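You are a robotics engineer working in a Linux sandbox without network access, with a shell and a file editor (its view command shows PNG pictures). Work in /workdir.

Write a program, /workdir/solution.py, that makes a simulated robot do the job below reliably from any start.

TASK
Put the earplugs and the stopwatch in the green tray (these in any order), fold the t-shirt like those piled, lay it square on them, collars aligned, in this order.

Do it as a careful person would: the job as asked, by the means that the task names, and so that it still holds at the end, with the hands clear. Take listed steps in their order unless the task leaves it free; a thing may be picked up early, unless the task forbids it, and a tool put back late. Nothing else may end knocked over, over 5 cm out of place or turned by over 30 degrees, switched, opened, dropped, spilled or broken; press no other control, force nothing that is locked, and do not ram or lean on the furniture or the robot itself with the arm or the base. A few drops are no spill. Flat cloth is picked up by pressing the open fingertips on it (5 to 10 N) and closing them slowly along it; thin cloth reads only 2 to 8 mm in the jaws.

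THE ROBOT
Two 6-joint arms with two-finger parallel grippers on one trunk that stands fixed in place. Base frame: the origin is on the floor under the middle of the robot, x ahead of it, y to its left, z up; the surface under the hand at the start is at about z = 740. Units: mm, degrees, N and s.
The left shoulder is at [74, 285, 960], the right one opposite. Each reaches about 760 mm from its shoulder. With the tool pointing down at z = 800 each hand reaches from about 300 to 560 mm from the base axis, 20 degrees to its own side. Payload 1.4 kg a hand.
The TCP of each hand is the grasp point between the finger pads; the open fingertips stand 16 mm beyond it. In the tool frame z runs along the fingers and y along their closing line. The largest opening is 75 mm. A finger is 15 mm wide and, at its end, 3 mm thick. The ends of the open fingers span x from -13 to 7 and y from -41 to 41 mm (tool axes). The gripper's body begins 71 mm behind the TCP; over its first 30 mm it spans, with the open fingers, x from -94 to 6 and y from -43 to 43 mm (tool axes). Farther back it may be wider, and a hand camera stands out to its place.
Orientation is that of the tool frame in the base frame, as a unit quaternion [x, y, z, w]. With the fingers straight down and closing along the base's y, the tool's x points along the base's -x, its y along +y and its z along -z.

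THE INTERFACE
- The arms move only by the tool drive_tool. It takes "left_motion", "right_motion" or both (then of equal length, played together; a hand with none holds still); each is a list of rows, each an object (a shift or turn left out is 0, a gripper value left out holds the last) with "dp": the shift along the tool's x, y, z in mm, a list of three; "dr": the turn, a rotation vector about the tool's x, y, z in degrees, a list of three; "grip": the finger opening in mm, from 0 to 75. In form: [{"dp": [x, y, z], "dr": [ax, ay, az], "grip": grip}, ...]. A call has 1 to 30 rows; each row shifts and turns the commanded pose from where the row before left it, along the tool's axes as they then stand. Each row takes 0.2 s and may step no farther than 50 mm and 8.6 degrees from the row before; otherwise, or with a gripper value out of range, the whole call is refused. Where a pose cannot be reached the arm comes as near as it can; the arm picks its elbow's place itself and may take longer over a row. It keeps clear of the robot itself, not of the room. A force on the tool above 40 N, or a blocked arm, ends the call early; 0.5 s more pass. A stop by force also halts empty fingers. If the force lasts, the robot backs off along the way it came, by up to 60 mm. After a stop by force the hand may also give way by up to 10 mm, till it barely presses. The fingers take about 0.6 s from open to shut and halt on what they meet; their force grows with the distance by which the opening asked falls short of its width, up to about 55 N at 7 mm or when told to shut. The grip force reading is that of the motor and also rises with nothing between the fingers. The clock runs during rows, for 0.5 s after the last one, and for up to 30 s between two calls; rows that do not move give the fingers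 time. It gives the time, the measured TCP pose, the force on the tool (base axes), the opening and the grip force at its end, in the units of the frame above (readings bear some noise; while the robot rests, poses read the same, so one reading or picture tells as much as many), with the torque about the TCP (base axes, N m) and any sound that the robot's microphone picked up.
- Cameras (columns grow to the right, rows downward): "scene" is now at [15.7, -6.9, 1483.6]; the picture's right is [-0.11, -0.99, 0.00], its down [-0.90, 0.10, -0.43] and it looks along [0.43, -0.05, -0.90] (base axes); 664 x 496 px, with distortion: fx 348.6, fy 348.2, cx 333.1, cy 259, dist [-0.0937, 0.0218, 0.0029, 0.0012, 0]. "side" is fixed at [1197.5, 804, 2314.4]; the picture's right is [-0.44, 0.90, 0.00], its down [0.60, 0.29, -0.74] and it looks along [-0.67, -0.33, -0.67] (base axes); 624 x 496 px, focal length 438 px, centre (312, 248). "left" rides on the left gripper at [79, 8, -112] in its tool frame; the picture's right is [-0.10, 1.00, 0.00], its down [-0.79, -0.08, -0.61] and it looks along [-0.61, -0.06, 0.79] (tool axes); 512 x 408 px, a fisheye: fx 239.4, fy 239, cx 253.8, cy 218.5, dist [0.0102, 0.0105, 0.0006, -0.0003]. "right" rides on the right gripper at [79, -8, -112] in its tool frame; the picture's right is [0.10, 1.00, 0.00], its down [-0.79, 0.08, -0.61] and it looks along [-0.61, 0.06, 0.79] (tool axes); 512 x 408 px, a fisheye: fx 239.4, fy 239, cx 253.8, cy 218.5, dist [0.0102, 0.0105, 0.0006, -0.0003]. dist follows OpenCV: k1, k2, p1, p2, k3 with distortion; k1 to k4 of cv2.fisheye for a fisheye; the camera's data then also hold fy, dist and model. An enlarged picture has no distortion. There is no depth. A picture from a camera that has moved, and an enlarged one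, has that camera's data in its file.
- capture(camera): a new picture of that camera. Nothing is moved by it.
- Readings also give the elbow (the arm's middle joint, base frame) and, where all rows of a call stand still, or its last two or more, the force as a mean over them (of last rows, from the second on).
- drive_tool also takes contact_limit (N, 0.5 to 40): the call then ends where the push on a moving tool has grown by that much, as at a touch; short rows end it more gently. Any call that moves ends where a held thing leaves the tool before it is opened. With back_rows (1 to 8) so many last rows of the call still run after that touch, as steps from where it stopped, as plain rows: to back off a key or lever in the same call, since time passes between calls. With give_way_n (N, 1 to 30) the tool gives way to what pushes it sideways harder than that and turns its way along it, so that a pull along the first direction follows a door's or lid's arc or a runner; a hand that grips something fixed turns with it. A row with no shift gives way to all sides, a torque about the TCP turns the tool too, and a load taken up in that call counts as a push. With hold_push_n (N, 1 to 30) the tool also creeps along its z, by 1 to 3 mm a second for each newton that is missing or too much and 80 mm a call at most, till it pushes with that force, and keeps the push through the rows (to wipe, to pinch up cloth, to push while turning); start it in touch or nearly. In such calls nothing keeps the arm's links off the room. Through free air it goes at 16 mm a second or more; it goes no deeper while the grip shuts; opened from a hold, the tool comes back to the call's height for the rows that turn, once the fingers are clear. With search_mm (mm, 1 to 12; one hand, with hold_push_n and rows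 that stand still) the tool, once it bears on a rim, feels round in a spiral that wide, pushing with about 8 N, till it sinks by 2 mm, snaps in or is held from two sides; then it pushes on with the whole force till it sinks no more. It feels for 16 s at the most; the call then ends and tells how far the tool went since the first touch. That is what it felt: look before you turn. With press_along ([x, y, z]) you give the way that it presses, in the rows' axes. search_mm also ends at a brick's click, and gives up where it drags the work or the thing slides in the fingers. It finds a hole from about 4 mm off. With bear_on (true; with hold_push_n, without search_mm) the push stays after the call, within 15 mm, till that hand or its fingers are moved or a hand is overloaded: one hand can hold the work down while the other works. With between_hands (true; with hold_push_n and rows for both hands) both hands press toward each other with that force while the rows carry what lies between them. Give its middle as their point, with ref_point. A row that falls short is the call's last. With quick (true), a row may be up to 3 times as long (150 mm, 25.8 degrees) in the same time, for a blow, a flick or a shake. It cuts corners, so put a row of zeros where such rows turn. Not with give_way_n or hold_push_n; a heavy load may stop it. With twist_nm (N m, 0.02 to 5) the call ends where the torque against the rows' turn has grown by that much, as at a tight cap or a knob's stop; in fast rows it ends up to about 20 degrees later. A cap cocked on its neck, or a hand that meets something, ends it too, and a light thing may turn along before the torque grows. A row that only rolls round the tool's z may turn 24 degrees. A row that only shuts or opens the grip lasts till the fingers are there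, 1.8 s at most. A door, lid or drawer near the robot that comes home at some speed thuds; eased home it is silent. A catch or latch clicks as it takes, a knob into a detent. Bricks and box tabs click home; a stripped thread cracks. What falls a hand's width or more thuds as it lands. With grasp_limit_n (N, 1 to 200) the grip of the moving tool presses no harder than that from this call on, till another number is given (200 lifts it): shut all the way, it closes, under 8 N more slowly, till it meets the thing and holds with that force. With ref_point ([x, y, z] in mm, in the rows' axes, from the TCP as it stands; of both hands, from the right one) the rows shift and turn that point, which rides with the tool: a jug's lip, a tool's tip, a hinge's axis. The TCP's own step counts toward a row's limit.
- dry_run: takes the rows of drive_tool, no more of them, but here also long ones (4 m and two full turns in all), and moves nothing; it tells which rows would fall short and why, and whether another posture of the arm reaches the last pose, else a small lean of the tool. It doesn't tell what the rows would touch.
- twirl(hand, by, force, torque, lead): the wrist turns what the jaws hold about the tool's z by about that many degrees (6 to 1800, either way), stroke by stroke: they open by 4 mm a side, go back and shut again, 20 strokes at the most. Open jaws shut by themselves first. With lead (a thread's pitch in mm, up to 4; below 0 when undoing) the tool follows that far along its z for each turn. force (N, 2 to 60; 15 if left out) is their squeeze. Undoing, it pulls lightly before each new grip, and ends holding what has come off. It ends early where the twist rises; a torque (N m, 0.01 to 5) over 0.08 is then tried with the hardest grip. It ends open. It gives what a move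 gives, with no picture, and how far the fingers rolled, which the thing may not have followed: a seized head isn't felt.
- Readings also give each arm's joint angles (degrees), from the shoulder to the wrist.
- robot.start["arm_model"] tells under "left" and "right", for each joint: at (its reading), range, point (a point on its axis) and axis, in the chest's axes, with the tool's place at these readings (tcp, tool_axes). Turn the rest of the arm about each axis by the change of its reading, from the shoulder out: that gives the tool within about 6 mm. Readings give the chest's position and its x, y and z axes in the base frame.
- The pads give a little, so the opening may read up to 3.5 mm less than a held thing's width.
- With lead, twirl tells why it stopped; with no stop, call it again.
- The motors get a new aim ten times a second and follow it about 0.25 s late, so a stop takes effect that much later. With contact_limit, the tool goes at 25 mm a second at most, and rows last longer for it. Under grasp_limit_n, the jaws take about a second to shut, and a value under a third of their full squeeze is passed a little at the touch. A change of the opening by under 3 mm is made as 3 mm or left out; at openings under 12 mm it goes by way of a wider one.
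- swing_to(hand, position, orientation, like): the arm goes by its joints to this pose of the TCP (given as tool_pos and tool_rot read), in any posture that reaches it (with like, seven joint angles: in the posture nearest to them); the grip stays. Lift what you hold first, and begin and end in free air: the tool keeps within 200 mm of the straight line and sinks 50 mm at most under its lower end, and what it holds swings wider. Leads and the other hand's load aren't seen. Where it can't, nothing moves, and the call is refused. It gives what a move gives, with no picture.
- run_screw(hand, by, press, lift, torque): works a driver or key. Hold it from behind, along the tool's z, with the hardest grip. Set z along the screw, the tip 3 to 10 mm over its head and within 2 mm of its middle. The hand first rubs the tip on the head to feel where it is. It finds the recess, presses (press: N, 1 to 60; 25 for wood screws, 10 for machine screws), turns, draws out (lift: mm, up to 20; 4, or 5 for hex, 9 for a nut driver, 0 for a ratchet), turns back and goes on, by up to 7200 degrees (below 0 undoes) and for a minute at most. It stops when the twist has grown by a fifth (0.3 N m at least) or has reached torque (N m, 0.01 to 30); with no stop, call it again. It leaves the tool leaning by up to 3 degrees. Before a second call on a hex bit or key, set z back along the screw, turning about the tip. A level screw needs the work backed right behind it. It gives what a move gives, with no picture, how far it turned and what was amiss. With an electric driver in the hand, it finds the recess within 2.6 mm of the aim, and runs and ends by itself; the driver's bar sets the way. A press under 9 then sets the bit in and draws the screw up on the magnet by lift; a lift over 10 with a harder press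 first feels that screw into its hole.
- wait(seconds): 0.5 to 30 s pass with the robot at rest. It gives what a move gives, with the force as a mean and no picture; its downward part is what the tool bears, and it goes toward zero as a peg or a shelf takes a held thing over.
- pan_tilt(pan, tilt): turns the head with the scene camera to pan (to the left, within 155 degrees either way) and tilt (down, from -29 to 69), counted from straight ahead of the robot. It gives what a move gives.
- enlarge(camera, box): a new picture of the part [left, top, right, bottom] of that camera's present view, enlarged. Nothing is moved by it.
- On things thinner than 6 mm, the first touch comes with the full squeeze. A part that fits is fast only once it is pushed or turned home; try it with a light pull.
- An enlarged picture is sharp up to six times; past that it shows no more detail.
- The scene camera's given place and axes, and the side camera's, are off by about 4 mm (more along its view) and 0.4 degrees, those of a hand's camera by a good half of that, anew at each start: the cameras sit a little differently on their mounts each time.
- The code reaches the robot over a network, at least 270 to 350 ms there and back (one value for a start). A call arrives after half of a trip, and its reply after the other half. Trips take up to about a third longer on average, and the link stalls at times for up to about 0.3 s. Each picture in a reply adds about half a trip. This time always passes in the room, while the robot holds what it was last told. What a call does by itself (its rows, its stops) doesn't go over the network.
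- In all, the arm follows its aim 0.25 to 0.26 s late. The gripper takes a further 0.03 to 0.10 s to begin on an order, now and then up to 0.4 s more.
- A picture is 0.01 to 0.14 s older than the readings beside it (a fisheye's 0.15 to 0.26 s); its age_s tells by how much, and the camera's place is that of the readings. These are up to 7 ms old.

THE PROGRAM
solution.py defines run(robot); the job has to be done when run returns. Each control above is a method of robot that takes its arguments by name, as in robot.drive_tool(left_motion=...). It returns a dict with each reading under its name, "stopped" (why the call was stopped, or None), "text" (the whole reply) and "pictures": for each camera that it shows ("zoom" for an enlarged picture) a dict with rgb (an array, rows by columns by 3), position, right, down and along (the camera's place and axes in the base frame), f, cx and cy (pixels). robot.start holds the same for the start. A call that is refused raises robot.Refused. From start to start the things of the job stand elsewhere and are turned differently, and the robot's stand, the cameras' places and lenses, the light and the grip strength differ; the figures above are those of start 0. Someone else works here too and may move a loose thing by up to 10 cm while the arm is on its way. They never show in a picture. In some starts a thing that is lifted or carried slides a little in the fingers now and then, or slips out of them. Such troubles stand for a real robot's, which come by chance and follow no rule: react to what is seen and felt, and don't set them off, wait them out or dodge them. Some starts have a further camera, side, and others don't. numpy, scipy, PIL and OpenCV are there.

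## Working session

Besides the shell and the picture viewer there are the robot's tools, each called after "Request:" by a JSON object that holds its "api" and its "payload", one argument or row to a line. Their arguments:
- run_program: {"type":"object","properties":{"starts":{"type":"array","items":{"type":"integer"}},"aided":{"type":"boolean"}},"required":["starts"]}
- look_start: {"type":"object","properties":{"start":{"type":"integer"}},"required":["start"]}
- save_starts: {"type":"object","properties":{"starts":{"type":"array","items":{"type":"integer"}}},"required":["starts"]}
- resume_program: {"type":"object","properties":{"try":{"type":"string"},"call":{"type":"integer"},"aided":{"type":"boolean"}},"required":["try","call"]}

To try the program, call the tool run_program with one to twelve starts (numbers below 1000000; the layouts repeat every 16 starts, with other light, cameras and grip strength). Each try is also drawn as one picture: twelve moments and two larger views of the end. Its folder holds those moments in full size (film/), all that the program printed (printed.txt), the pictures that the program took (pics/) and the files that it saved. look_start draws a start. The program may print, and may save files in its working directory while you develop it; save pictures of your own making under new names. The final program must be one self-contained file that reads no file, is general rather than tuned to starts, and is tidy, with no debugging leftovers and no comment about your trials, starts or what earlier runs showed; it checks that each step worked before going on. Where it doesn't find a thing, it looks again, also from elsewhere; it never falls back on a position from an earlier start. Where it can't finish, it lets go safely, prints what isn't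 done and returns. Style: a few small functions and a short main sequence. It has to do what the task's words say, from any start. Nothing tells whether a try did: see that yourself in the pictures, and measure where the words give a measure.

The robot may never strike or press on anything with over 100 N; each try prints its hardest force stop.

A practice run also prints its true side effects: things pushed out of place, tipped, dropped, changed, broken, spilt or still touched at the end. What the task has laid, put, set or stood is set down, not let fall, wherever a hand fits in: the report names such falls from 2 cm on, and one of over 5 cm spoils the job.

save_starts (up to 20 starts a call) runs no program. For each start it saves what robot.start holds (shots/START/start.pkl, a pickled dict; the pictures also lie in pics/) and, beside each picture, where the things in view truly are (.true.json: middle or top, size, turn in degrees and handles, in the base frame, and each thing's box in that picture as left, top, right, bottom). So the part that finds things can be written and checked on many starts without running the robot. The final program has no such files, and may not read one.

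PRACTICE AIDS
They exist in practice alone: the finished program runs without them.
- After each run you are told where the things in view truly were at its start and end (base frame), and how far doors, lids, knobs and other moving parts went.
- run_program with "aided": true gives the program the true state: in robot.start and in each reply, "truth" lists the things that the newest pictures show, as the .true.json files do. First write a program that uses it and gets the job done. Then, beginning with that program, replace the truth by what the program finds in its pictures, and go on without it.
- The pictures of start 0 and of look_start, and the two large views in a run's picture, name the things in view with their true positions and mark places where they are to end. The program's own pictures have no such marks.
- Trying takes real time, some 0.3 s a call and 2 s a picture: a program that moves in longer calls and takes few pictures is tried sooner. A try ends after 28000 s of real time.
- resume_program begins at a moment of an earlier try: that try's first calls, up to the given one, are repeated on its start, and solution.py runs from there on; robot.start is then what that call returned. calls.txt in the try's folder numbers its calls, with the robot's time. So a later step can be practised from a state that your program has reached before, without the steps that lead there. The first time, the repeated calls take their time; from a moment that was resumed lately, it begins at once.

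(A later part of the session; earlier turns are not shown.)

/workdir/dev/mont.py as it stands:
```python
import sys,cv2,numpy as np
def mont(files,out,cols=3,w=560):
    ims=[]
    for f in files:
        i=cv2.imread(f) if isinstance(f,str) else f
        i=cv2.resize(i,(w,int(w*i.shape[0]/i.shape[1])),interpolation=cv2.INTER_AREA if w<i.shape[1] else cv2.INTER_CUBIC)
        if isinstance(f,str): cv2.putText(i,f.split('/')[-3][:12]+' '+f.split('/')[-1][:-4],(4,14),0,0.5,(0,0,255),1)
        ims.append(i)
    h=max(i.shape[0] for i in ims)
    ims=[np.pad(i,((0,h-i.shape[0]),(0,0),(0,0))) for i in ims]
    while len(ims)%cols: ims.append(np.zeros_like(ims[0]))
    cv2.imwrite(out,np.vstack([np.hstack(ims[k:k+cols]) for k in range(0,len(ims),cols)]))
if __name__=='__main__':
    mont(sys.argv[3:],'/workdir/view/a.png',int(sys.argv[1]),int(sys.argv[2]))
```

View /workdir/view/a.png

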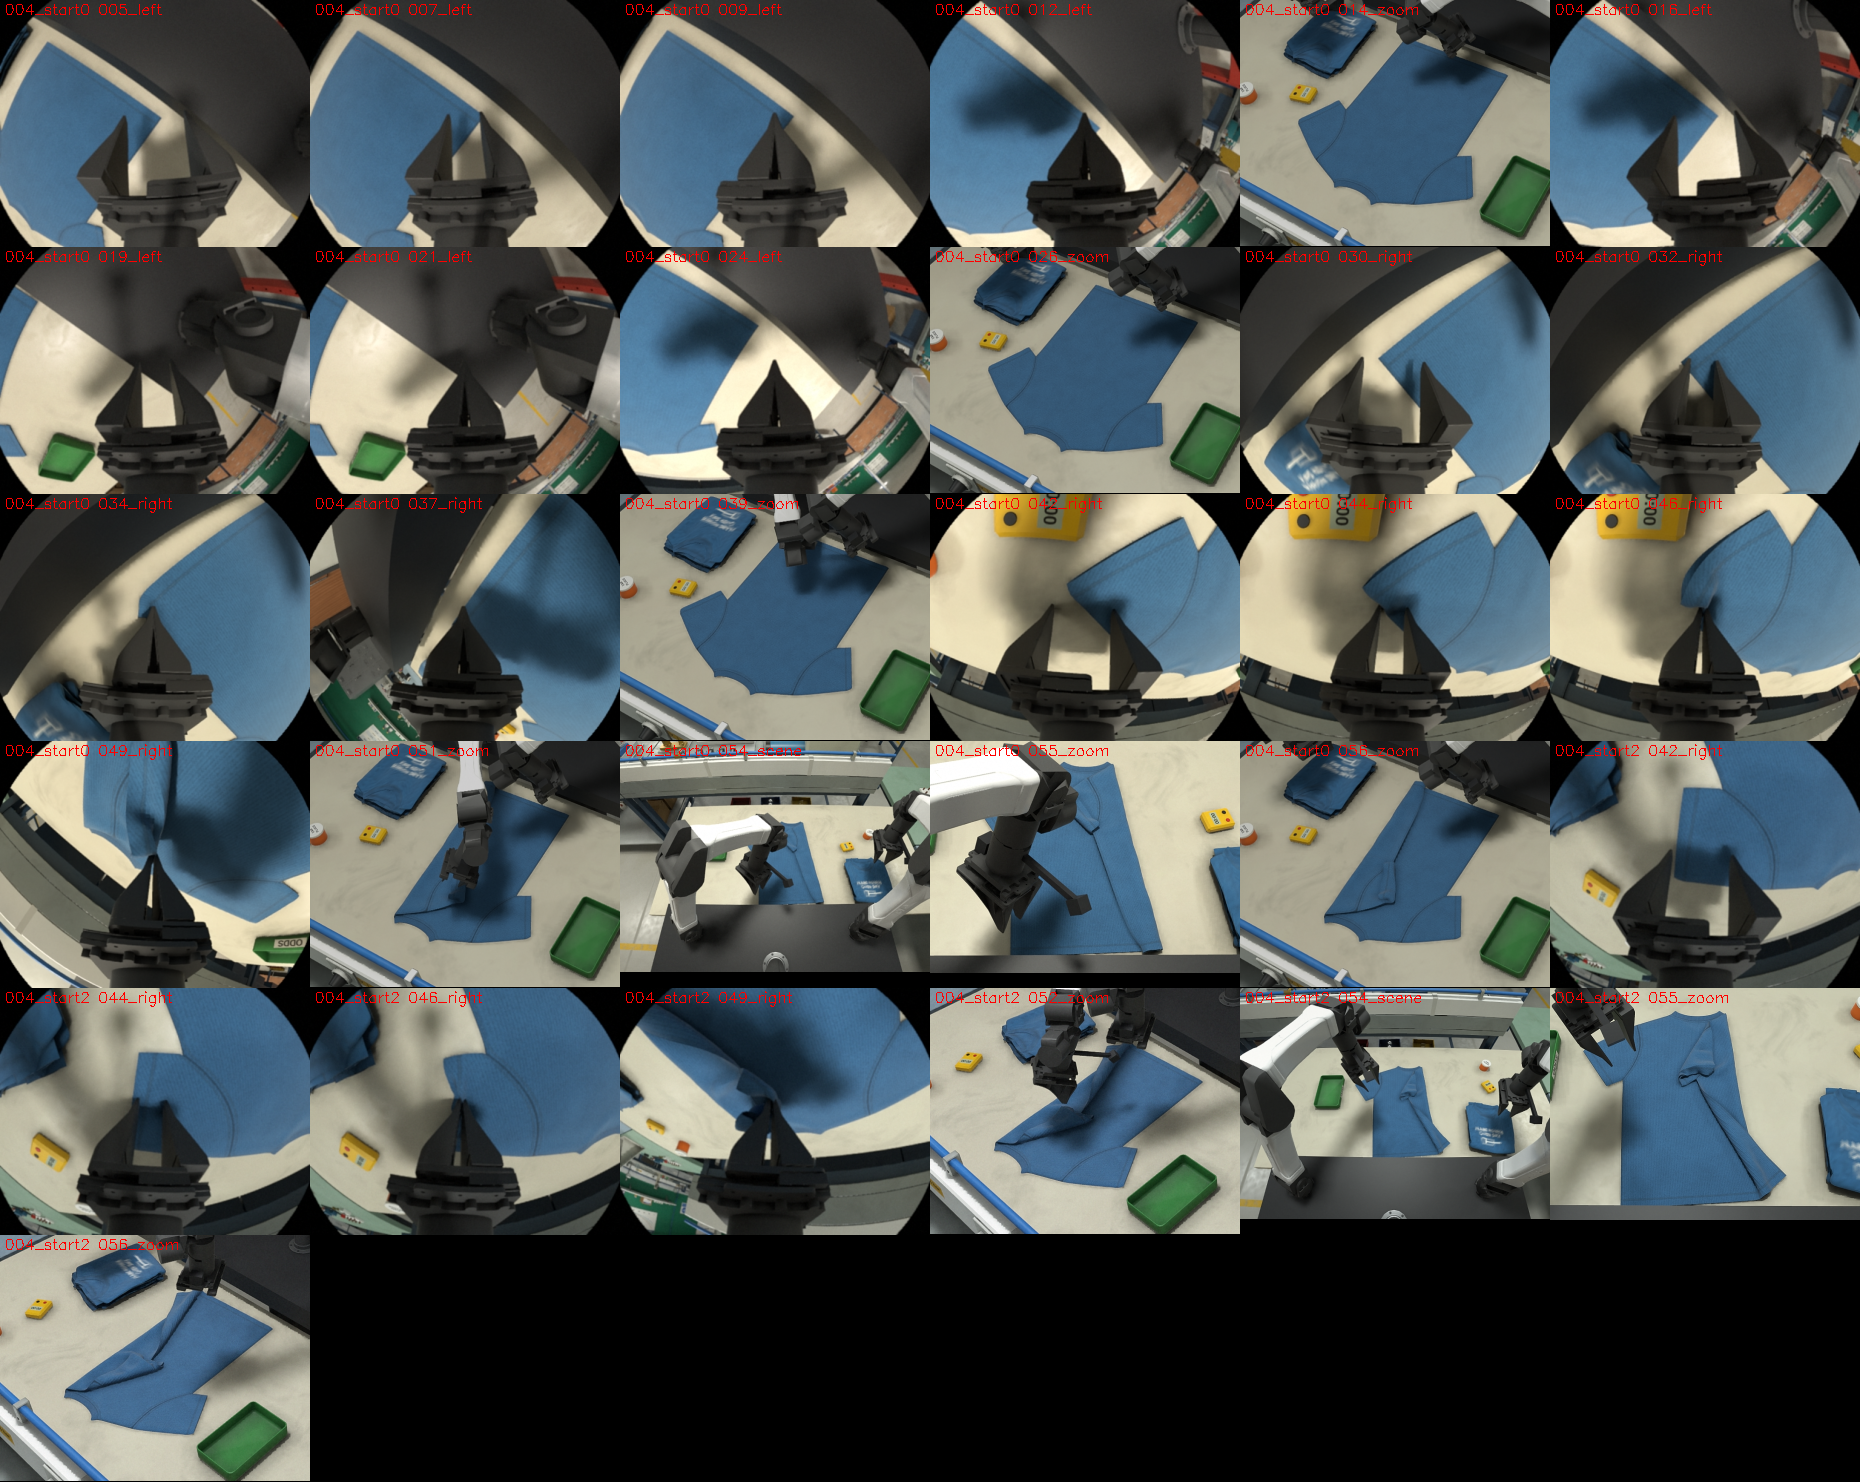

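```bash
cd /workdir; ls; ls dev runs; cat dev/lib.py
```

```text
dev
pics
runs
shots
solution.py
start0
view
dev:
cam.py
e1.py
e2.py
fake.py
kin.py
lib.py
mont.py

runs:
002_start4
003_start0
003_start15
003_start2
003_start9
004_start0
004_start15
004_start2
004_start9
import time
import numpy as np
import cv2
from scipy.spatial.transform import Rotation as Rot

HANDS = ('left', 'right')
BASE = {'left': np.array([60., 300.]), 'right': np.array([60., -300.])}
TIP = np.array([-3., 0., 16.])
UP = np.array([0., 0., 1.])


def unit(deg):
    return np.array([np.cos(np.radians(deg)), np.sin(np.radians(deg)), 0.])


def azimuth(hand, p):
    d = np.asarray(p)[:2] - BASE[hand]
    return np.degrees(np.arctan2(d[1], d[0]))


def tool(yaw=0, lean=0, toward=None):
    """Fingers down, camera behind (seen along yaw); the fingertips then lean toward a heading."""
    axis = np.cross(unit(yaw if toward is None else toward), UP)
    return Rot.from_rotvec(axis * np.radians(lean)) * Rot.from_euler('yz', [180, yaw], degrees=True)


HULL = np.array([(x, y, z) for x in (62, 96) for y in (-24, 24) for z in (-128, -96)]
                + [(x, y, z) for x in (-94, 6) for y in (-46, 46) for z in (-71, -105)]
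                + [(-44 + 38 * np.cos(a), 38 * np.sin(a), -166) for a in np.arange(8) * np.pi / 4]) - TIP


def slack(hand, tip, m):
    """Room to the joint limits (degrees, or mm of reach) for tool axes m (n x 3 x 3)."""
    w = tip - m @ (TIP + [44., 0., 166.3])
    r = np.linalg.norm(w[:, :2] - BASE[hand], axis=1)
    out = np.c_[(w[:, :2] - BASE[hand]) / r[:, None], 0 * r]
    x, z = m[:, :, 0], m[:, :, 2]
    pitch = np.arctan2(-z[:, 2], (z * out).sum(1))
    a, b = r - 20 - 74 * np.cos(pitch), w[:, 2] - 960 + 74 * np.sin(pitch)
    span = np.hypot(a, b)
    bend = np.arccos(np.clip((span ** 2 - 264 ** 2 - 252.2 ** 2) / (2 * 264 * 252.2), -1, 1))
    shoulder = np.arctan2(a, b) - np.arctan2(252.2 * np.sin(bend), 264 + 252.2 * np.cos(bend))
    wrist = np.degrees(pitch - shoulder - bend) + 76.2
    x0 = -out * np.sin(pitch)[:, None] - UP * np.cos(pitch)[:, None]
    roll = np.degrees(np.arccos(np.clip((x0 * x).sum(1), -1, 1)))
    sway = np.degrees(np.arcsin(np.abs((z * np.cross(UP, out)).sum(1)).clip(0, 1)))
    return np.min([(516 - span) * .7, 88 - np.abs(wrist), 88 - sway, 118 - roll, 161 - np.degrees(bend)], axis=0)


def clearance(tip, m, floor=740):
    p = tip + np.einsum('nij,kj->nki', m, HULL)
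    plate = np.max([p[..., 0] - 152, np.abs(p[..., 1]) - 410, p[..., 2] - 893, 825 - p[..., 2]], axis=0)
    return np.minimum(plate, p[..., 2] - floor).min(1)


def pick(hand, tip, rots, cost, margin=8, floor=740):
    m = rots.as_matrix()
    tip = np.asarray(tip, float)
    short = np.maximum(margin - slack(hand, tip, m), 0) + np.maximum(10 - clearance(tip, m, floor), 0)
    i = int(np.argmin(20 * short + cost))
    if short[i] > 0:
        print('      SHORT', hand, tip.round(), round(short[i], 1))
    return rots[i]


def level(hand, tip, yaw, twist=1., either=False, **kw):
    """Posture with both fingertips equally high, closing across yaw as nearly as can be."""
    t, a = (g.ravel() for g in np.meshgrid(np.arange(-180, 180, 5.) if either else np.arange(-90, 91, 5.), np.arange(-44, 61, 2.)))
    off = np.abs((t + 90) % 180 - 90) + np.abs(t) / 100 if either else np.abs(t)
    return pick(hand, tip, Rot.from_euler('yz', np.c_[180 - a, yaw + t], degrees=True), np.hypot(twist * off, a), **kw)


_g = np.array(np.meshgrid(np.arange(-90, 91, 6.), np.arange(-90, 91, 6.), np.arange(-60, 61, 15.))).reshape(3, -1).T
NEAR = Rot.from_rotvec(np.c_[_g[:, :2], 0 * _g[:, 2]], degrees=True) * Rot.from_euler('z', _g[:, 2:], degrees=True)
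NEAR_COST = np.linalg.norm(_g, axis=1)


def near(hand, tip, like, **kw):
    """Posture that reaches tip and is least turned from like."""
    return pick(hand, tip, NEAR * like, NEAR_COST, **kw)


def tell(rot):
    z = rot.as_matrix()[:, 2]
    return 'yaw %.0f lean %.0f toward %.0f' % (heading(rot), np.degrees(np.arccos(-z[2].clip(-1, 1))), np.degrees(np.arctan2(z[1], z[0])))


def heading(rot):
    y = rot.as_matrix()[:, 1]
    return np.degrees(np.arctan2(-y[0], y[1]))


class Arms:
    def __init__(self, robot, fresh=True):
        self.robot = robot
        self.last = robot.start
        self.aim = {h: self.pose(h) for h in HANDS}

    def pose(self, h):
        rot = Rot.from_quat(self.last[h + '_tool_rot'])
        return np.array(self.last[h + '_tool_pos']) + rot.apply(TIP), rot

    def gap(self, h):
        return self.last[h + '_finger_gap']

    def go(self, *stations, step=45, **options):
        """stations: dicts hand -> (tip, rot[, grip]); optional 'step', 'rows'."""
        hands = [h for h in HANDS if any(h in s for s in stations)]
        rows = {h: [] for h in hands}
        for s in stations:
            goal = {h: s.get(h, self.aim[h]) for h in hands}
            goal = {h: (self.aim[h][0] if g[0] is None else np.asarray(g[0], float), self.aim[h][1] if g[1] is None else g[1]) + tuple(g[2:]) for h, g in goal.items()}
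            n = s.get('rows', 1)
            for h in hands:
                n = max(n, np.linalg.norm(goal[h][0] - self.aim[h][0]) / s.get('step', step), np.degrees((self.aim[h][1].inv() * goal[h][1]).magnitude()) / 8.4)
            n = int(np.ceil(n - 1e-6))
            for h in hands:
                (p0, r0), (p1, r1) = self.aim[h], goal[h][:2]
                turn = (r0.inv() * r1).as_rotvec() / n
                for i in range(n):
                    ra, rb = r0 * Rot.from_rotvec(turn * i), r0 * Rot.from_rotvec(turn * (i + 1))
                    shift = (p1 - p0) / n - rb.apply(TIP) + ra.apply(TIP)
                    row = {'dp': ra.inv().apply(shift).tolist(), 'dr': np.degrees(turn).tolist()}
                    if len(goal[h]) > 2 and i == 0:
                        row['grip'] = float(goal[h][2])
                    rows[h].append(row)
                self.aim[h] = (p1, r1)
        total = len(rows[hands[0]])
        for k in range(0, total, 30):
            t = time.time(); t0 = self.last['time_s']
            self.last = self.robot.drive_tool(**{h + '_motion': rows[h][k:k + 30] for h in hands}, **options)
            print('go wall %.0f t %.1f (+%.1f) rows %d' % (time.time() - t, self.last['time_s'], self.last['time_s'] - t0, total), self.last['stopped'] or '', [l for l in self.last['text'].split('\n') if not l.startswith(('left_', 'right_', 'time_s', 'chest', 'head', 'left joints', 'right joints', 'stopped'))] or '')
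            if self.last['stopped']:
                for h in hands:
                    self.aim[h] = self.pose(h)
                break
        for h in hands:
            p, r = self.pose(h)
            print('   ', h[0], 'aim', self.aim[h][0].round().astype(int), 'err', (p - self.aim[h][0]).round(1), np.degrees((r * self.aim[h][1].inv()).as_rotvec()).round().astype(int), 'F', self.last[h + '_force'], 'gap', self.gap(h), 'q', np.delete(self.last[h + '_joint angles'], 2).round().astype(int))
        return self.last['stopped']


def project(pic, points):
    d = np.asarray(points, float) - pic['position']
    x, y, z = d @ pic['right'], d @ pic['down'], d @ pic['along']
    k = pic.get('dist')
    if pic.get('model') == 'fisheye':
        r = np.hypot(x, y) + 1e-9
        t = np.arctan2(r, z)
        s = t * (1 + k[0] * t ** 2 + k[1] * t ** 4 + k[2] * t ** 6 + k[3] * t ** 8) / r
        u, v = x * s, y * s
    else:
        u, v = x / z, y / z
        if k is not None:
            r2 = u * u + v * v
            s = 1 + k[0] * r2 + k[1] * r2 ** 2 + k[4] * r2 ** 3
            u, v = u * s + 2 * k[2] * u * v + k[3] * (r2 + 2 * u * u), v * s + k[2] * (r2 + 2 * v * v) + 2 * k[3] * u * v
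    return np.stack([pic['f'] * u + pic['cx'], pic.get('fy', pic['f']) * v + pic['cy']], -1)


def zoom(robot, pic, name, lo, hi):
    pts = np.array([[x, y, z] for x in (lo[0], hi[0]) for y in (lo[1], hi[1]) for z in (lo[2], hi[2])])
    uv = project(pic, pts); h, w = pic['rgb'].shape[:2]
    a = np.clip(uv.min(0), 0, [w, h]); b = np.clip(uv.max(0), 0, [w, h])
    return robot.enlarge(camera=name, box=[int(a[0]), int(a[1]), int(b[0]), int(b[1])])['pictures']['zoom']

PARK = {'left': (np.array([250., 550, 930]), tool(50)), 'right': (np.array([220., -620, 930]), tool(-60))}


def plan_view(pic, z, centre, half, res=1.):
    """The picture laid on the level z: colours and base-frame xy of a square grid."""
    g = np.arange(-half, half, res)
    xy = np.stack(np.meshgrid(centre[0] - g, centre[1] - g, indexing='ij'), -1)
    uv = project(pic, np.dstack([xy, np.full(xy.shape[:2], z)])).astype(np.float32)
    return cv2.remap(cv2.GaussianBlur(pic['rgb'], (0, 0), .7), uv[..., 0], uv[..., 1], cv2.INTER_LINEAR).astype(np.float32), xy


def blue(rgb):
    r, g, b = np.moveaxis(rgb, -1, 0)
    return cv2.morphologyEx((((b - r) / (b + r + 12) > .2) & (b > g)).astype(np.uint8), cv2.MORPH_OPEN, np.ones((3, 3))) > 0


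def extreme(points, direction, depth=2.5):
    d = points @ direction[:2]
    return points[d > d.max() - depth].mean(0)
```

```bash
cd /workdir; cat dev/e2.py; cat dev/kin.py; cat dev/fake.py; cat dev/cam.py
```

```text
def shirt_frame(truth):
    things = truth['things'] if isinstance(truth, dict) else truth
    c = np.array([t for t in things if 'own_corners' in t][0]['own_corners'])
    o = (c[0] + c[1]) / 2
    v = (c[1] - c[0]) * [1, 1, 0]; v /= np.linalg.norm(v)
    u = np.cross(v, UP)
    return lambda a, b, z=0: o + u * a + v * b + UP * z


def depth_for(h, p):
    return 6 + .048 * np.linalg.norm(p[:2] - BASE[h])


def fold_corner(robot, a, h, corner, out, shift, n, opening, inner, mirror, elev, turn, look):
    yaw = np.degrees(np.arctan2(n[1], n[0])) + 90
    spot = corner + shift - n * (inner - opening / 2)
    rot = level(h, spot, yaw, either=True, twist=2)
    print('grasp', tell(rot))
    a.go({h: (spot + UP * 110, near(h, spot + UP * 110, rot), 60)}, {h: (spot + UP * 25, rot), 'step': 30})
    pic = robot.capture(camera=h)['pictures'][h]
    rgb, xy = plan_view(pic, 742, corner, 60)
    m = blue(rgb)
    seen = np.r_[extreme(xy[m], out), 742] if m.any() else corner
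    print('corner off by', (seen - corner).round(1))
    spot = spot + (seen - corner).clip(-30, 30)
    fix = (a.aim[h][0] - a.pose(h)[0]) * [1, 1, 0] * .7
    a.go({h: (spot + fix + UP * 12, rot, opening), 'rows': 2}, {h: (spot + fix - UP * depth_for(h, spot), rot), 'step': 15})
    robot.capture(camera=h)
    a.go(*[{h: (a.aim[h][0] - UP * .3 * (i + 1), None, g)} for i, g in enumerate(np.linspace(opening, 0, 4)[1:])])
    robot.capture(camera=h)
    o, across = mirror
    d = (corner + shift - o) @ across - 8
    foot = corner + shift - across * (d + 8)
    axis = np.cross(across, UP)
    end = foot + d * (-across * np.cos(np.radians(elev)) + UP * np.sin(np.radians(elev))) + across * 4
    rend = near(h, end, Rot.from_rotvec(axis * turn, degrees=True) * rot)
    print('end', tell(rend), 'turned', np.degrees((rend * rot.inv()).as_rotvec() @ axis).round())
    path = []
    for ang in np.linspace(25, 180 - elev, 6):
        p = foot + d * (across * np.cos(np.radians(ang)) + UP * np.sin(np.radians(ang)) * (.9 + .1 * ang / 155)) + across * 4
        path.append({h: (p, rot * Rot.from_rotvec((rot.inv() * rend).as_rotvec() * ang / (180 - elev))), 'step': 35})
    a.go(*path)
    robot.capture(camera=h)
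    a.go({h: (a.aim[h][0] + UP, None, 40), 'rows': 3}, {h: (a.aim[h][0] + UP * 70, near(h, a.aim[h][0] + UP * 70, a.aim[h][1]))})
    look()


def run(robot):
    a = Arms(robot)
    S = shirt_frame(robot.start['truth'])
    key = robot.start['head pan, tilt'][0]
    A, B = (30, 22), (25, 33)
    # hem: pinch, elev, turn ; sleeve: where, pinch, elev, turn
    table = {-6.4: [(A, 25, 60, 0, A, 22, 30), (B, 25, 60, 0, B, 22, 30)],
             -4.6: [(A, 25, 0, 50, (30, 18), 22, 30), (B, 10, 0, 50, (25, 31), 22, 30)],
             11.7: [(B, 35, 45, 0, B, 10, 0), (A, 10, 45, 0, A, 10, 0)],
             -2.3: [(A, 35, 45, 50, (30, 18), 10, 60), (A, 20, 80, 30, (30, 18), 30, 60)]}[key]
    robot.pan_tilt(pan=0, tilt=62)
    side = robot.start['pictures']['side']
    def look():
        zoom(robot, side, 'side', S(-10, -290, 0) , S(520, 290, 100))
    D = lambda u, v: (S(u, v) - S(0, 0)) / np.hypot(u, v)
    HOME = {'left': (np.array([300., 400, 930]), tool(10)), 'right': (np.array([300., -400, 930]), tool(-10))}
    a.go({'right': HOME['right']})
    for (s, h), (hp, he, ht, along, sp, se, st) in zip(((1, 'left'), (-1, 'right')), table):
        mirror = (S(0, s * 103), D(0, s))
        fold_corner(robot, a, h, S(0, s * 182), D(-1, s), 0 * UP, D(-1, s), *hp, mirror, he, ht, look)
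        n = D(-.47, .88 * s) if along else D(.26, .96 * s)
        fold_corner(robot, a, h, S(386, s * 275), D(.26, .96 * s), D(-.88, -.47 * s) * along, n, *sp, mirror, se, st, look)
        a.go({h: HOME[h]})
    zoom(robot, robot.capture(camera='scene')['pictures']['scene'], 'scene', S(-10, -290, 0), S(520, 290, 10))
    look()
import numpy as np, pickle
from scipy.spatial.transform import Rotation as Rot
from scipy.optimize import least_squares
M=pickle.load(open('/workdir/shots/0/start.pkl','rb'))['arm_model']
CH=np.array([0,0,960.])
IDX=[0,1,3,4,5,6]
def rot(a,deg):
    a=np.asarray(a,float); a=a/np.linalg.norm(a); t=np.radians(deg)
    K=np.array([[0,-a[2],a[1]],[a[2],0,-a[0]],[-a[1],a[0],0]])
    return np.eye(3)+np.sin(t)*K+(1-np.cos(t))*K@K
def fk(h,q,full=False):
    m=M[h]; R=np.eye(3); t=np.zeros(3); pts=[];ax=[]
    for k,i in enumerate(IDX):
        p=np.array(m['point'][i]); a=np.array(m['axis'][i]); pts.append(R@p+t+CH); ax.append(R@a)
        Ri=rot(a,q[k]-m['at'][i]); t=t+R@(p-Ri@p); R=R@Ri
    P=R@np.array(m['tcp'])+t+CH; T=R@np.array(m['tool_axes']).T
    return (P,T,np.array(pts),np.array(ax)) if full else (P,T)
LO=np.array([M['left']['range'][i][0] for i in IDX]);HI=np.array([M['left']['range'][i][1] for i in IDX])
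def ik(h,P,T,q0=None,margin=0):
    P=np.asarray(P,float)
    if q0 is None:
        b=np.array(M[h]['point'][0]); a=np.degrees(np.arctan2(P[1]-b[1],P[0]-b[0]))*(1 if h=='right' else -1)
        q0=[a,40,90,50,90,0]
    q=np.array(q0,float)
    for it in range(60):
        p,t,pts,ax=fk(h,q,True)
        e=np.r_[P-p,200*Rot.from_matrix(T@t.T).as_rotvec()]
        if np.linalg.norm(e)<0.05: break
        J=np.vstack([np.cross(ax,p-pts).T,200*ax.T])
        dq=np.degrees(np.linalg.solve(J.T@J+100*np.eye(6),J.T@e)); dq*=min(1,20/np.abs(dq).max())
        q=np.clip(q+dq,LO+margin,HI-margin)
    return q,np.linalg.norm(e)
def tool(yaw=0,tilt=0,tdir=None):
    """yaw about vertical (0: camera toward -x); tilt: fingertips lean toward direction tdir"""
    T=rot([0,0,1],yaw)@np.diag([-1.,1,-1])
    if tilt:
        d=np.radians(yaw if tdir is None else tdir)
        T=rot([np.sin(d),-np.cos(d),0],tilt)@T
    return T
if __name__=='__main__':
    print(np.round(fk('right',[0,0,90,0,90,0],True)[2]),np.round(fk('right',[0,0,90,0,90,0])[0]),np.round(fk('right',[0,0,90,0,90,0])[1],2))
    for z in (756,800,900,1000,1100,1200,1280):
        for tilt in (-15,0,15,30,45,60,75,90):
            ok=[r for r in range(80,800,10) if ik('right',[60+r,-300,z],tool(0,tilt),margin=2)[1]<1]
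            print(z,tilt,ok[:1],ok[-1:],end=' | ')
        print()
"""Kinematic stand-in for the robot, to catch crashes before a real try."""
import sys,pickle,json,numpy as np,importlib.util
from scipy.spatial.transform import Rotation as Rot
class Fake:
    class Refused(Exception): pass
    def __init__(s,i):
        s.start=pickle.load(open(f'/workdir/shots/{i}/start.pkl','rb'))
        s.start['truth']=json.load(open(f'/workdir/shots/{i}/pics/000_scene.true.json'))['things']
        s.r=dict(s.start); s.r['text']=''
    def drive_tool(s,**k):
        s.r=dict(s.r)
        for h in ('left','right'):
            rows=k.get(h+'_motion')
            if not rows: continue
            assert len(rows)<=30
            p=np.array(s.r[h+'_tool_pos']);R=Rot.from_quat(s.r[h+'_tool_rot'])
            for r in rows:
                dp=r.get('dp',[0,0,0]);dr=r.get('dr',[0,0,0])
                assert np.linalg.norm(dp)<=50 and (np.linalg.norm(dr)<=8.6 or (abs(dr[0])+abs(dr[1])<1e-6 and abs(dr[2])<=24)),r
                p=p+R.apply(dp);R=R*Rot.from_rotvec(dr,degrees=True)
                if 'grip' in r: assert 0<=r['grip']<=75; s.r[h+'_finger_gap']=max(r['grip'],4)
            s.r[h+'_tool_pos']=p.tolist();s.r[h+'_tool_rot']=R.as_quat().tolist(); n=len(rows)
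        s.r['time_s']+=.85+.2*n
        return s.r
    def pan_tilt(s,**k): return s.r
    def wait(s,**k): return s.r
    def dry_run(s,**k): return s.r
    def capture(s,camera): return dict(s.r,pictures=s.start['pictures'])
    def enlarge(s,camera,box): return dict(s.r,pictures={'zoom':s.start['pictures'][camera]})
if __name__=='__main__':
    sp=importlib.util.spec_from_file_location('sol','/workdir/solution.py');m=importlib.util.module_from_spec(sp);sp.loader.exec_module(m)
    for i in sys.argv[1:]:
        print('==',i); f=Fake(int(i)); m.run(f); print('T',f.r['time_s'])
import numpy as np, cv2, json, pickle
def load(path):
    d=json.load(open(path.replace('.png','.json')))
    d={k:(np.array(v) if isinstance(v,list) else v) for k,v in d.items()}
    d['rgb']=cv2.imread(path)[:,:,::-1].copy()
    return d
def project(pic,P):
    P=np.asarray(P,float); d=P-pic['position']
    x,y,z=d@pic['right'],d@pic['down'],d@pic['along']
    k=pic.get('dist')
    if pic.get('model')=='fisheye':
        r=np.hypot(x,y)+1e-9; t=np.arctan2(r,z)
        s=t*(1+k[0]*t**2+k[1]*t**4+k[2]*t**6+k[3]*t**8)/r
        u,v=x*s,y*s
    else:
        u,v=x/z,y/z
        if k is not None:
            r2=u*u+v*v; s=1+k[0]*r2+k[1]*r2**2+k[4]*r2**3
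            u,v=u*s+2*k[2]*u*v+k[3]*(r2+2*u*u), v*s+k[2]*(r2+2*v*v)+2*k[3]*u*v
    return np.stack([pic['f']*u+pic['cx'],pic.get('fy',pic['f'])*v+pic['cy']],-1)
def top(pic,z,x0=100,x1=900,y0=-700,y1=700,s=1.0):
    xs=np.arange(x1,x0,-s); ys=np.arange(y1,y0,-s)
    X,Y=np.meshgrid(xs,ys,indexing='ij')
    uv=project(pic,np.stack([X,Y,np.full_like(X,z,dtype=float)],-1)).astype(np.float32)
    return cv2.remap(pic['rgb'],uv[...,0],uv[...,1],cv2.INTER_CUBIC)
def grid(im,x0=100,x1=900,y0=-700,y1=700,s=1.0,step=100):
    im=np.ascontiguousarray(im[:,:,::-1])
    for x in range(int(np.floor(x0/step))*step+step,int(x1),step):
        r=int((x1-x)/s); im[r,::4]=(0,0,255); cv2.putText(im,str(x),(2,r-2),0,0.4,(0,0,255))
    for y in range(int(np.floor(y0/step))*step+step,int(y1),step):
        c=int((y1-y)/s); im[::4,c]=(0,0,255); cv2.putText(im,str(y),(c+2,12),0,0.4,(0,0,255))
    return im
```

View /workdir/start0/pics/000_side.png

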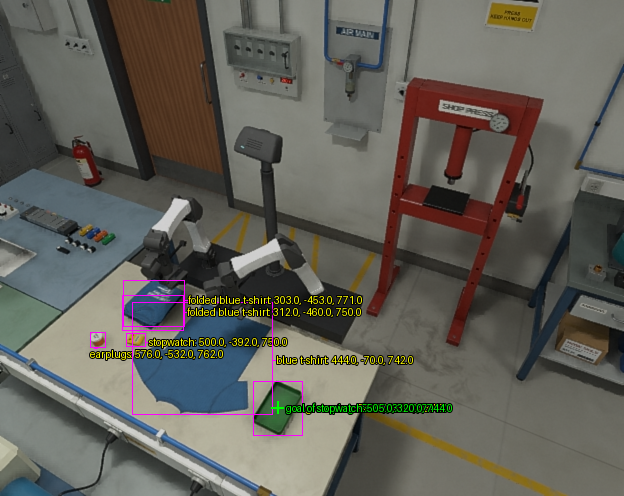

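View /workdir/start0/pics/000_scene.png

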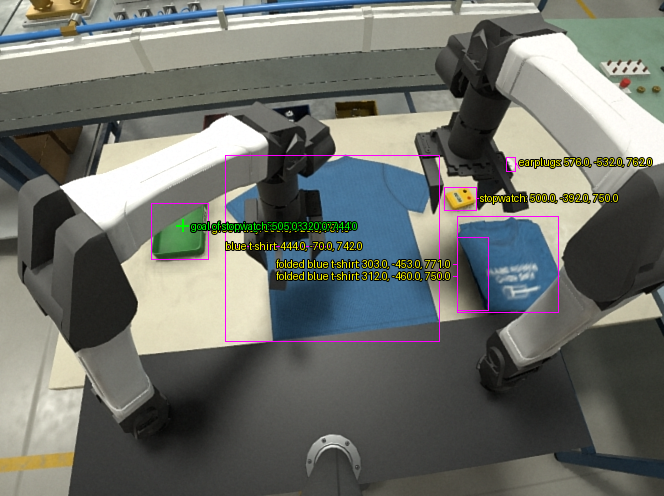

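```bash
cd /workdir; ls runs/004_start0 runs/004_start0/pics runs/002_start4/pics; cat shots/0/pics/000_scene.true.json | head -c 3500; echo; cat runs/004_start0/calls.txt | head -50
```

```text
runs/002_start4/pics:
000_left.json
000_left.png
000_right.json
000_right.png
000_scene.json
000_scene.png
000_side.json
000_side.png
007_scene.json
007_scene.png
008_zoom.json
008_zoom.png
018_scene.json
018_scene.png
019_left.json
019_left.png
020_side.json
020_side.png
022_scene.json
022_scene.png
023_zoom.json
023_zoom.png

runs/004_start0:
calls.txt
film
film.png
pics
printed.txt
solution.py

runs/004_start0/pics:
000_left.json
000_left.png
000_right.json
000_right.png
000_scene.json
000_scene.png
000_side.json
000_side.png
005_left.json
005_left.png
007_left.json
007_left.png
009_left.json
009_left.png
012_left.json
012_left.png
014_zoom.json
014_zoom.png
016_left.json
016_left.png
019_left.json
019_left.png
021_left.json
021_left.png
024_left.json
024_left.png
026_zoom.json
026_zoom.png
030_right.json
030_right.png
032_right.json
032_right.png
034_right.json
034_right.png
037_right.json
037_right.png
039_zoom.json
039_zoom.png
042_right.json
042_right.png
044_right.json
044_right.png
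046_right.json
046_right.png
049_right.json
049_right.png
051_zoom.json
051_zoom.png
054_scene.json
054_scene.png
055_zoom.json
055_zoom.png
056_zoom.json
056_zoom.png
{"time_s": 0.0, "things": [{"name": "earplugs", "centre": [576.0, -532.0, 762.0], "size": [49.0, 49.0, 44.0], "yaw": -110.0, "tilt": 0, "foot_top_z": [740.0, 784.0], "box": [506, 157, 515, 171]}, {"name": "odds tray", "top": [505.0, 320.0, 744.0], "size": [174.0, 114.0], "yaw": 0.0}, {"name": "stopwatch", "centre": [500.0, -392.0, 750.0], "size": [50.0, 66.0, 20.0], "yaw": 13.0, "tilt": 0, "foot_top_z": [740.0, 760.0], "box": [444, 187, 476, 210]}, {"name": "blue t-shirt", "centre": [444.0, -70.0, 742.0], "corners": [[561.0, 209.0, 743.0], [178.0, 103.0, 742.0], [191.0, -261.0, 742.0], [580.0, -340.0, 743.0]], "top_z": 747.0, "own_corners": [[191.0, -261.0, 742.0], [178.0, 103.0, 742.0], [561.0, 209.0, 743.0], [580.0, -340.0, 743.0]], "lies_open": 1.0, "neck": [668.0, -62.0, 742.0], "box": [225, 155, 439, 341]}, {"name": "folded blue t-shirt", "centre": [303.0, -453.0, 771.0], "size": [215.0, 244.0, 21.0], "yaw": -89.0, "tilt": 0, "foot_top_z": [761.0, 781.0], "box": [457, 216, 558, 312]}, {"name": "folded blue t-shirt", "centre": [312.0, -460.0, 750.0], "size": [215.0, 244.0, 21.0], "yaw": -91.0, "tilt": 0, "foot_top_z": [738.0, 762.0], "box": [457, 237, 488, 310]}, {"name": "green tray", "centre": [505.0, 320.0, 757.0], "size": [180.0, 120.0, 35.0], "yaw": 0.0, "tilt": 0, "foot_top_z": [740.0, 775.0], "box": [151, 203, 208, 259]}]}
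1 1.3 s pan_tilt
2 2.9 s drive_tool
3 5.4 s drive_tool
4 5.7 s capture
5 7.7 s drive_tool
6 8.0 s capture
7 9.7 s drive_tool
8 10.0 s capture
9 12.4 s drive_tool
10 12.8 s capture
11 14.8 s drive_tool
12 15.1 s enlarge
13 16.9 s drive_tool
14 17.2 s capture
15 20.2 s drive_tool
16 20.5 s capture
17 22.4 s drive_tool
18 22.6 s capture
19 25.3 s drive_tool
20 25.6 s capture
21 27.8 s drive_tool
22 28.2 s enlarge
23 29.3 s drive_tool
24 32.1 s drive_tool
25 32.4 s capture
26 34.2 s drive_tool
27 34.5 s capture
28 36.6 s drive_tool
29 36.9 s capture
30 40.2 s drive_tool
31 40.6 s capture
32 42.7 s drive_tool
33 43.0 s enlarge
34 46.9 s drive_tool
35 47.2 s capture
36 48.6 s drive_tool
37 48.9 s capture
38 51.0 s drive_tool
39 51.3 s capture
40 56.0 s drive_tool
41 56.3 s capture
42 58.6 s drive_tool
43 58.9 s enlarge
44 62.0 s drive_tool
45 62.3 s capture
46 62.8 s enlarge
47 63.3 s enlarge
```

View /workdir/runs/004_start0/film.png

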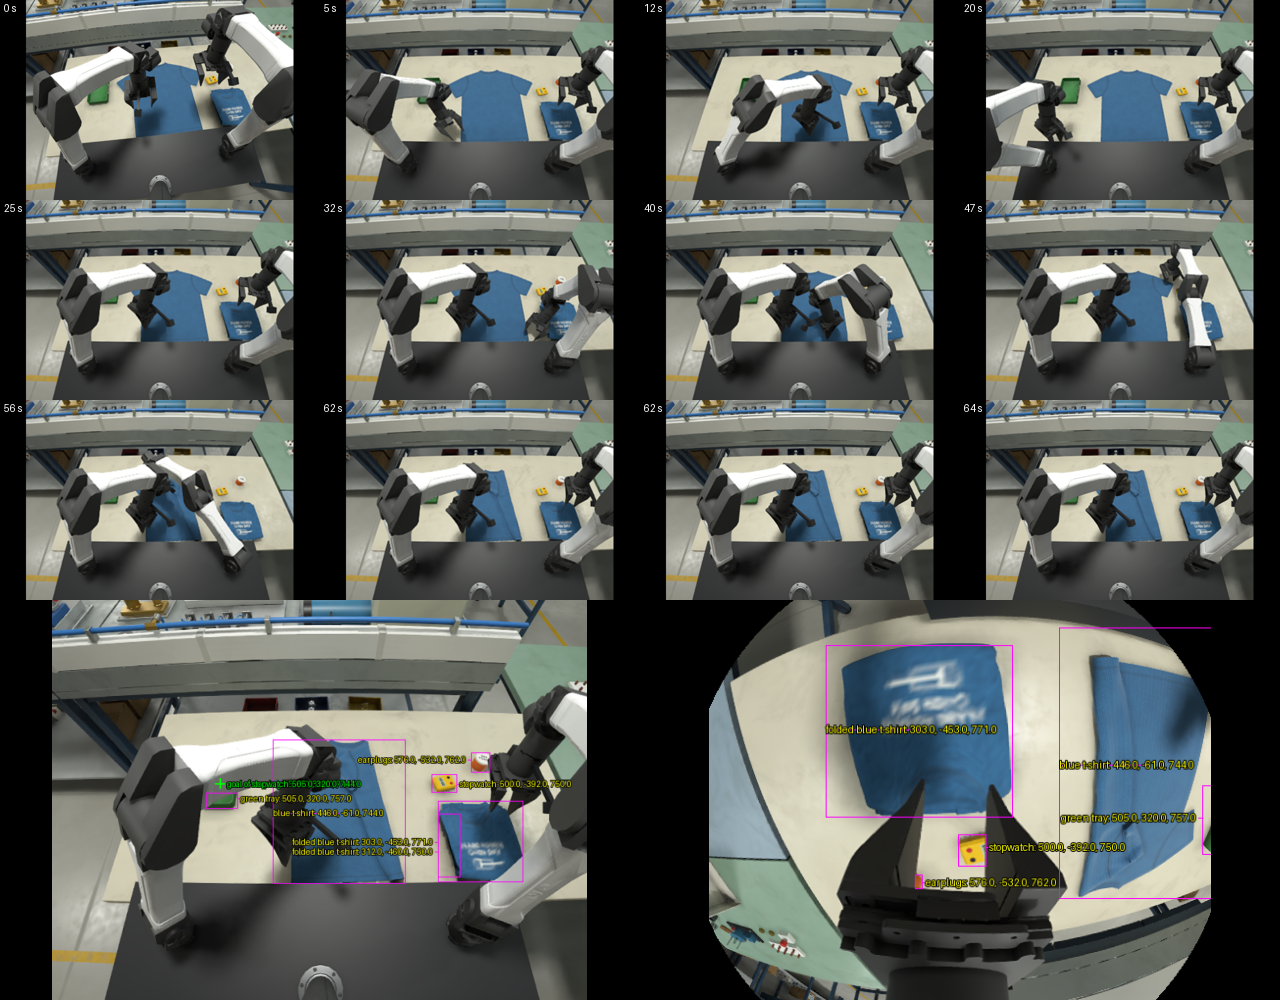

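```bash
cd /workdir; python3 dev/mont.py 2 700 /workdir/runs/002_start4/pics/008_zoom.png /workdir/runs/002_start4/pics/023_zoom.png /workdir/runs/004_start0/pics/055_zoom.png /workdir/shots/0/pics/000_right.png; cat runs/002_start4/printed.txt | head -40; ls runs/002_start4
```

```text
wall 7.9 t 3.4 rows 13 None []
   left cmd [250. 550. 950.] err [-3.  -2.7 -0.6] [0.5 0.5 1.1] F [-2.9, -1.7, -2.0] 75.0
   right cmd [ 200. -650.  950.] err [-1.1 -1.   2.8] [-1.3 -0.2  1.8] F [-1.6, 3.9, -0.4] 75.0
time_s: 3.4
left_tool_pos: [247.0, 547.3, 949.4]
left_tool_rot: [-0.431, 0.902, 0.006, -0.002]
left_force: [-2.9, -1.7, -2.0]
left_torque: [-0.04, -0.01, 0.06]
left_finger_gap: 75.0
left_grasp_force: 0.0
left_joint angles: [-52.4, 18.1, 0.0, 90.5, 71.3, 90.7, -1.3]
left_elbow: [121.9, 381.1, 1211.0]
right_tool_pos: [198.9, -651.0, 952.8]
right_tool_rot: [0.486, 0.874, -0.009, 0.007]
right_force: [-1.6, 3.9, -0.4]
right_torque: [-0.06, -0.02, 0.01]
right_finger_gap: 75.0
right_grasp_force: 0.0
right_joint angles: [-67.2, 32.9, 0.0, 68.0, 77.8, 90.3, -9.0]
right_elbow: [123.0, -451.0, 1182.2]
left joints allow a turn about the tool's z of: [120.0, -120.0]
right joints allow a turn about the tool's z of: [130.0, -110.0]
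chest position: [-0.1, 0.0, 960.0]
chest axes: [[1.0, 0.0, 0.0], [0.0, 1.0, 0.0], [0.0, 0.0, 1.0]]
head pan, tilt: [-3.8, 68.8]
wall 3.5 t 4.4 rows 1 None []
   left cmd [250. 550. 950.] err [-3.7 -1.9 -0.4] [0.6 0.4 0.9] F [-1.5, -2.9, -1.1] 75.0
   right cmd [ 200. -650.  950.] err [-1.2  0.2  4.1] [-1.1 -0.   1. ] F [-1.9, 5.6, -1.7] 75.0
wall 3.4 t 5.4 rows 1 None []
   left cmd [250. 550. 950.] err [-3.7 -1.8 -0.3] [0.6 0.4 0.9] F [-1.4, -3.4, -1.5] 75.0
   right cmd [ 200. -650.  950.] err [-1.2  0.2  4.1] [-1.1 -0.   1. ] F [-2.4, 4.9, -1.4] 75.0
wall 2.6 t 6.5 rows 1 None []
   left cmd [250. 550. 950.] err [-3.6 -1.7 -0.3] [0.6 0.4 0.9] F [-1.4, -2.2, -1.5] 75.0
   right cmd [ 200. -650.  950.] err [-1.2  0.1  4.1] [-1.1 -0.   1. ] F [-1.7, 4.4, -0.7] 75.0
1.3977389335632324 time_s: 7.9
left_tool_pos: [246.5, 548.4, 949.8]
left_tool_rot: [-0.43, 0.903, 0.006, -0.001]
left_force: [-1.2, -2.5, -1.2]
left_torque: [0.06, 0.01, 0.04]
left_finger_gap: 75.0
calls.txt
film
film.png
pics
printed.txt
solution.py
```

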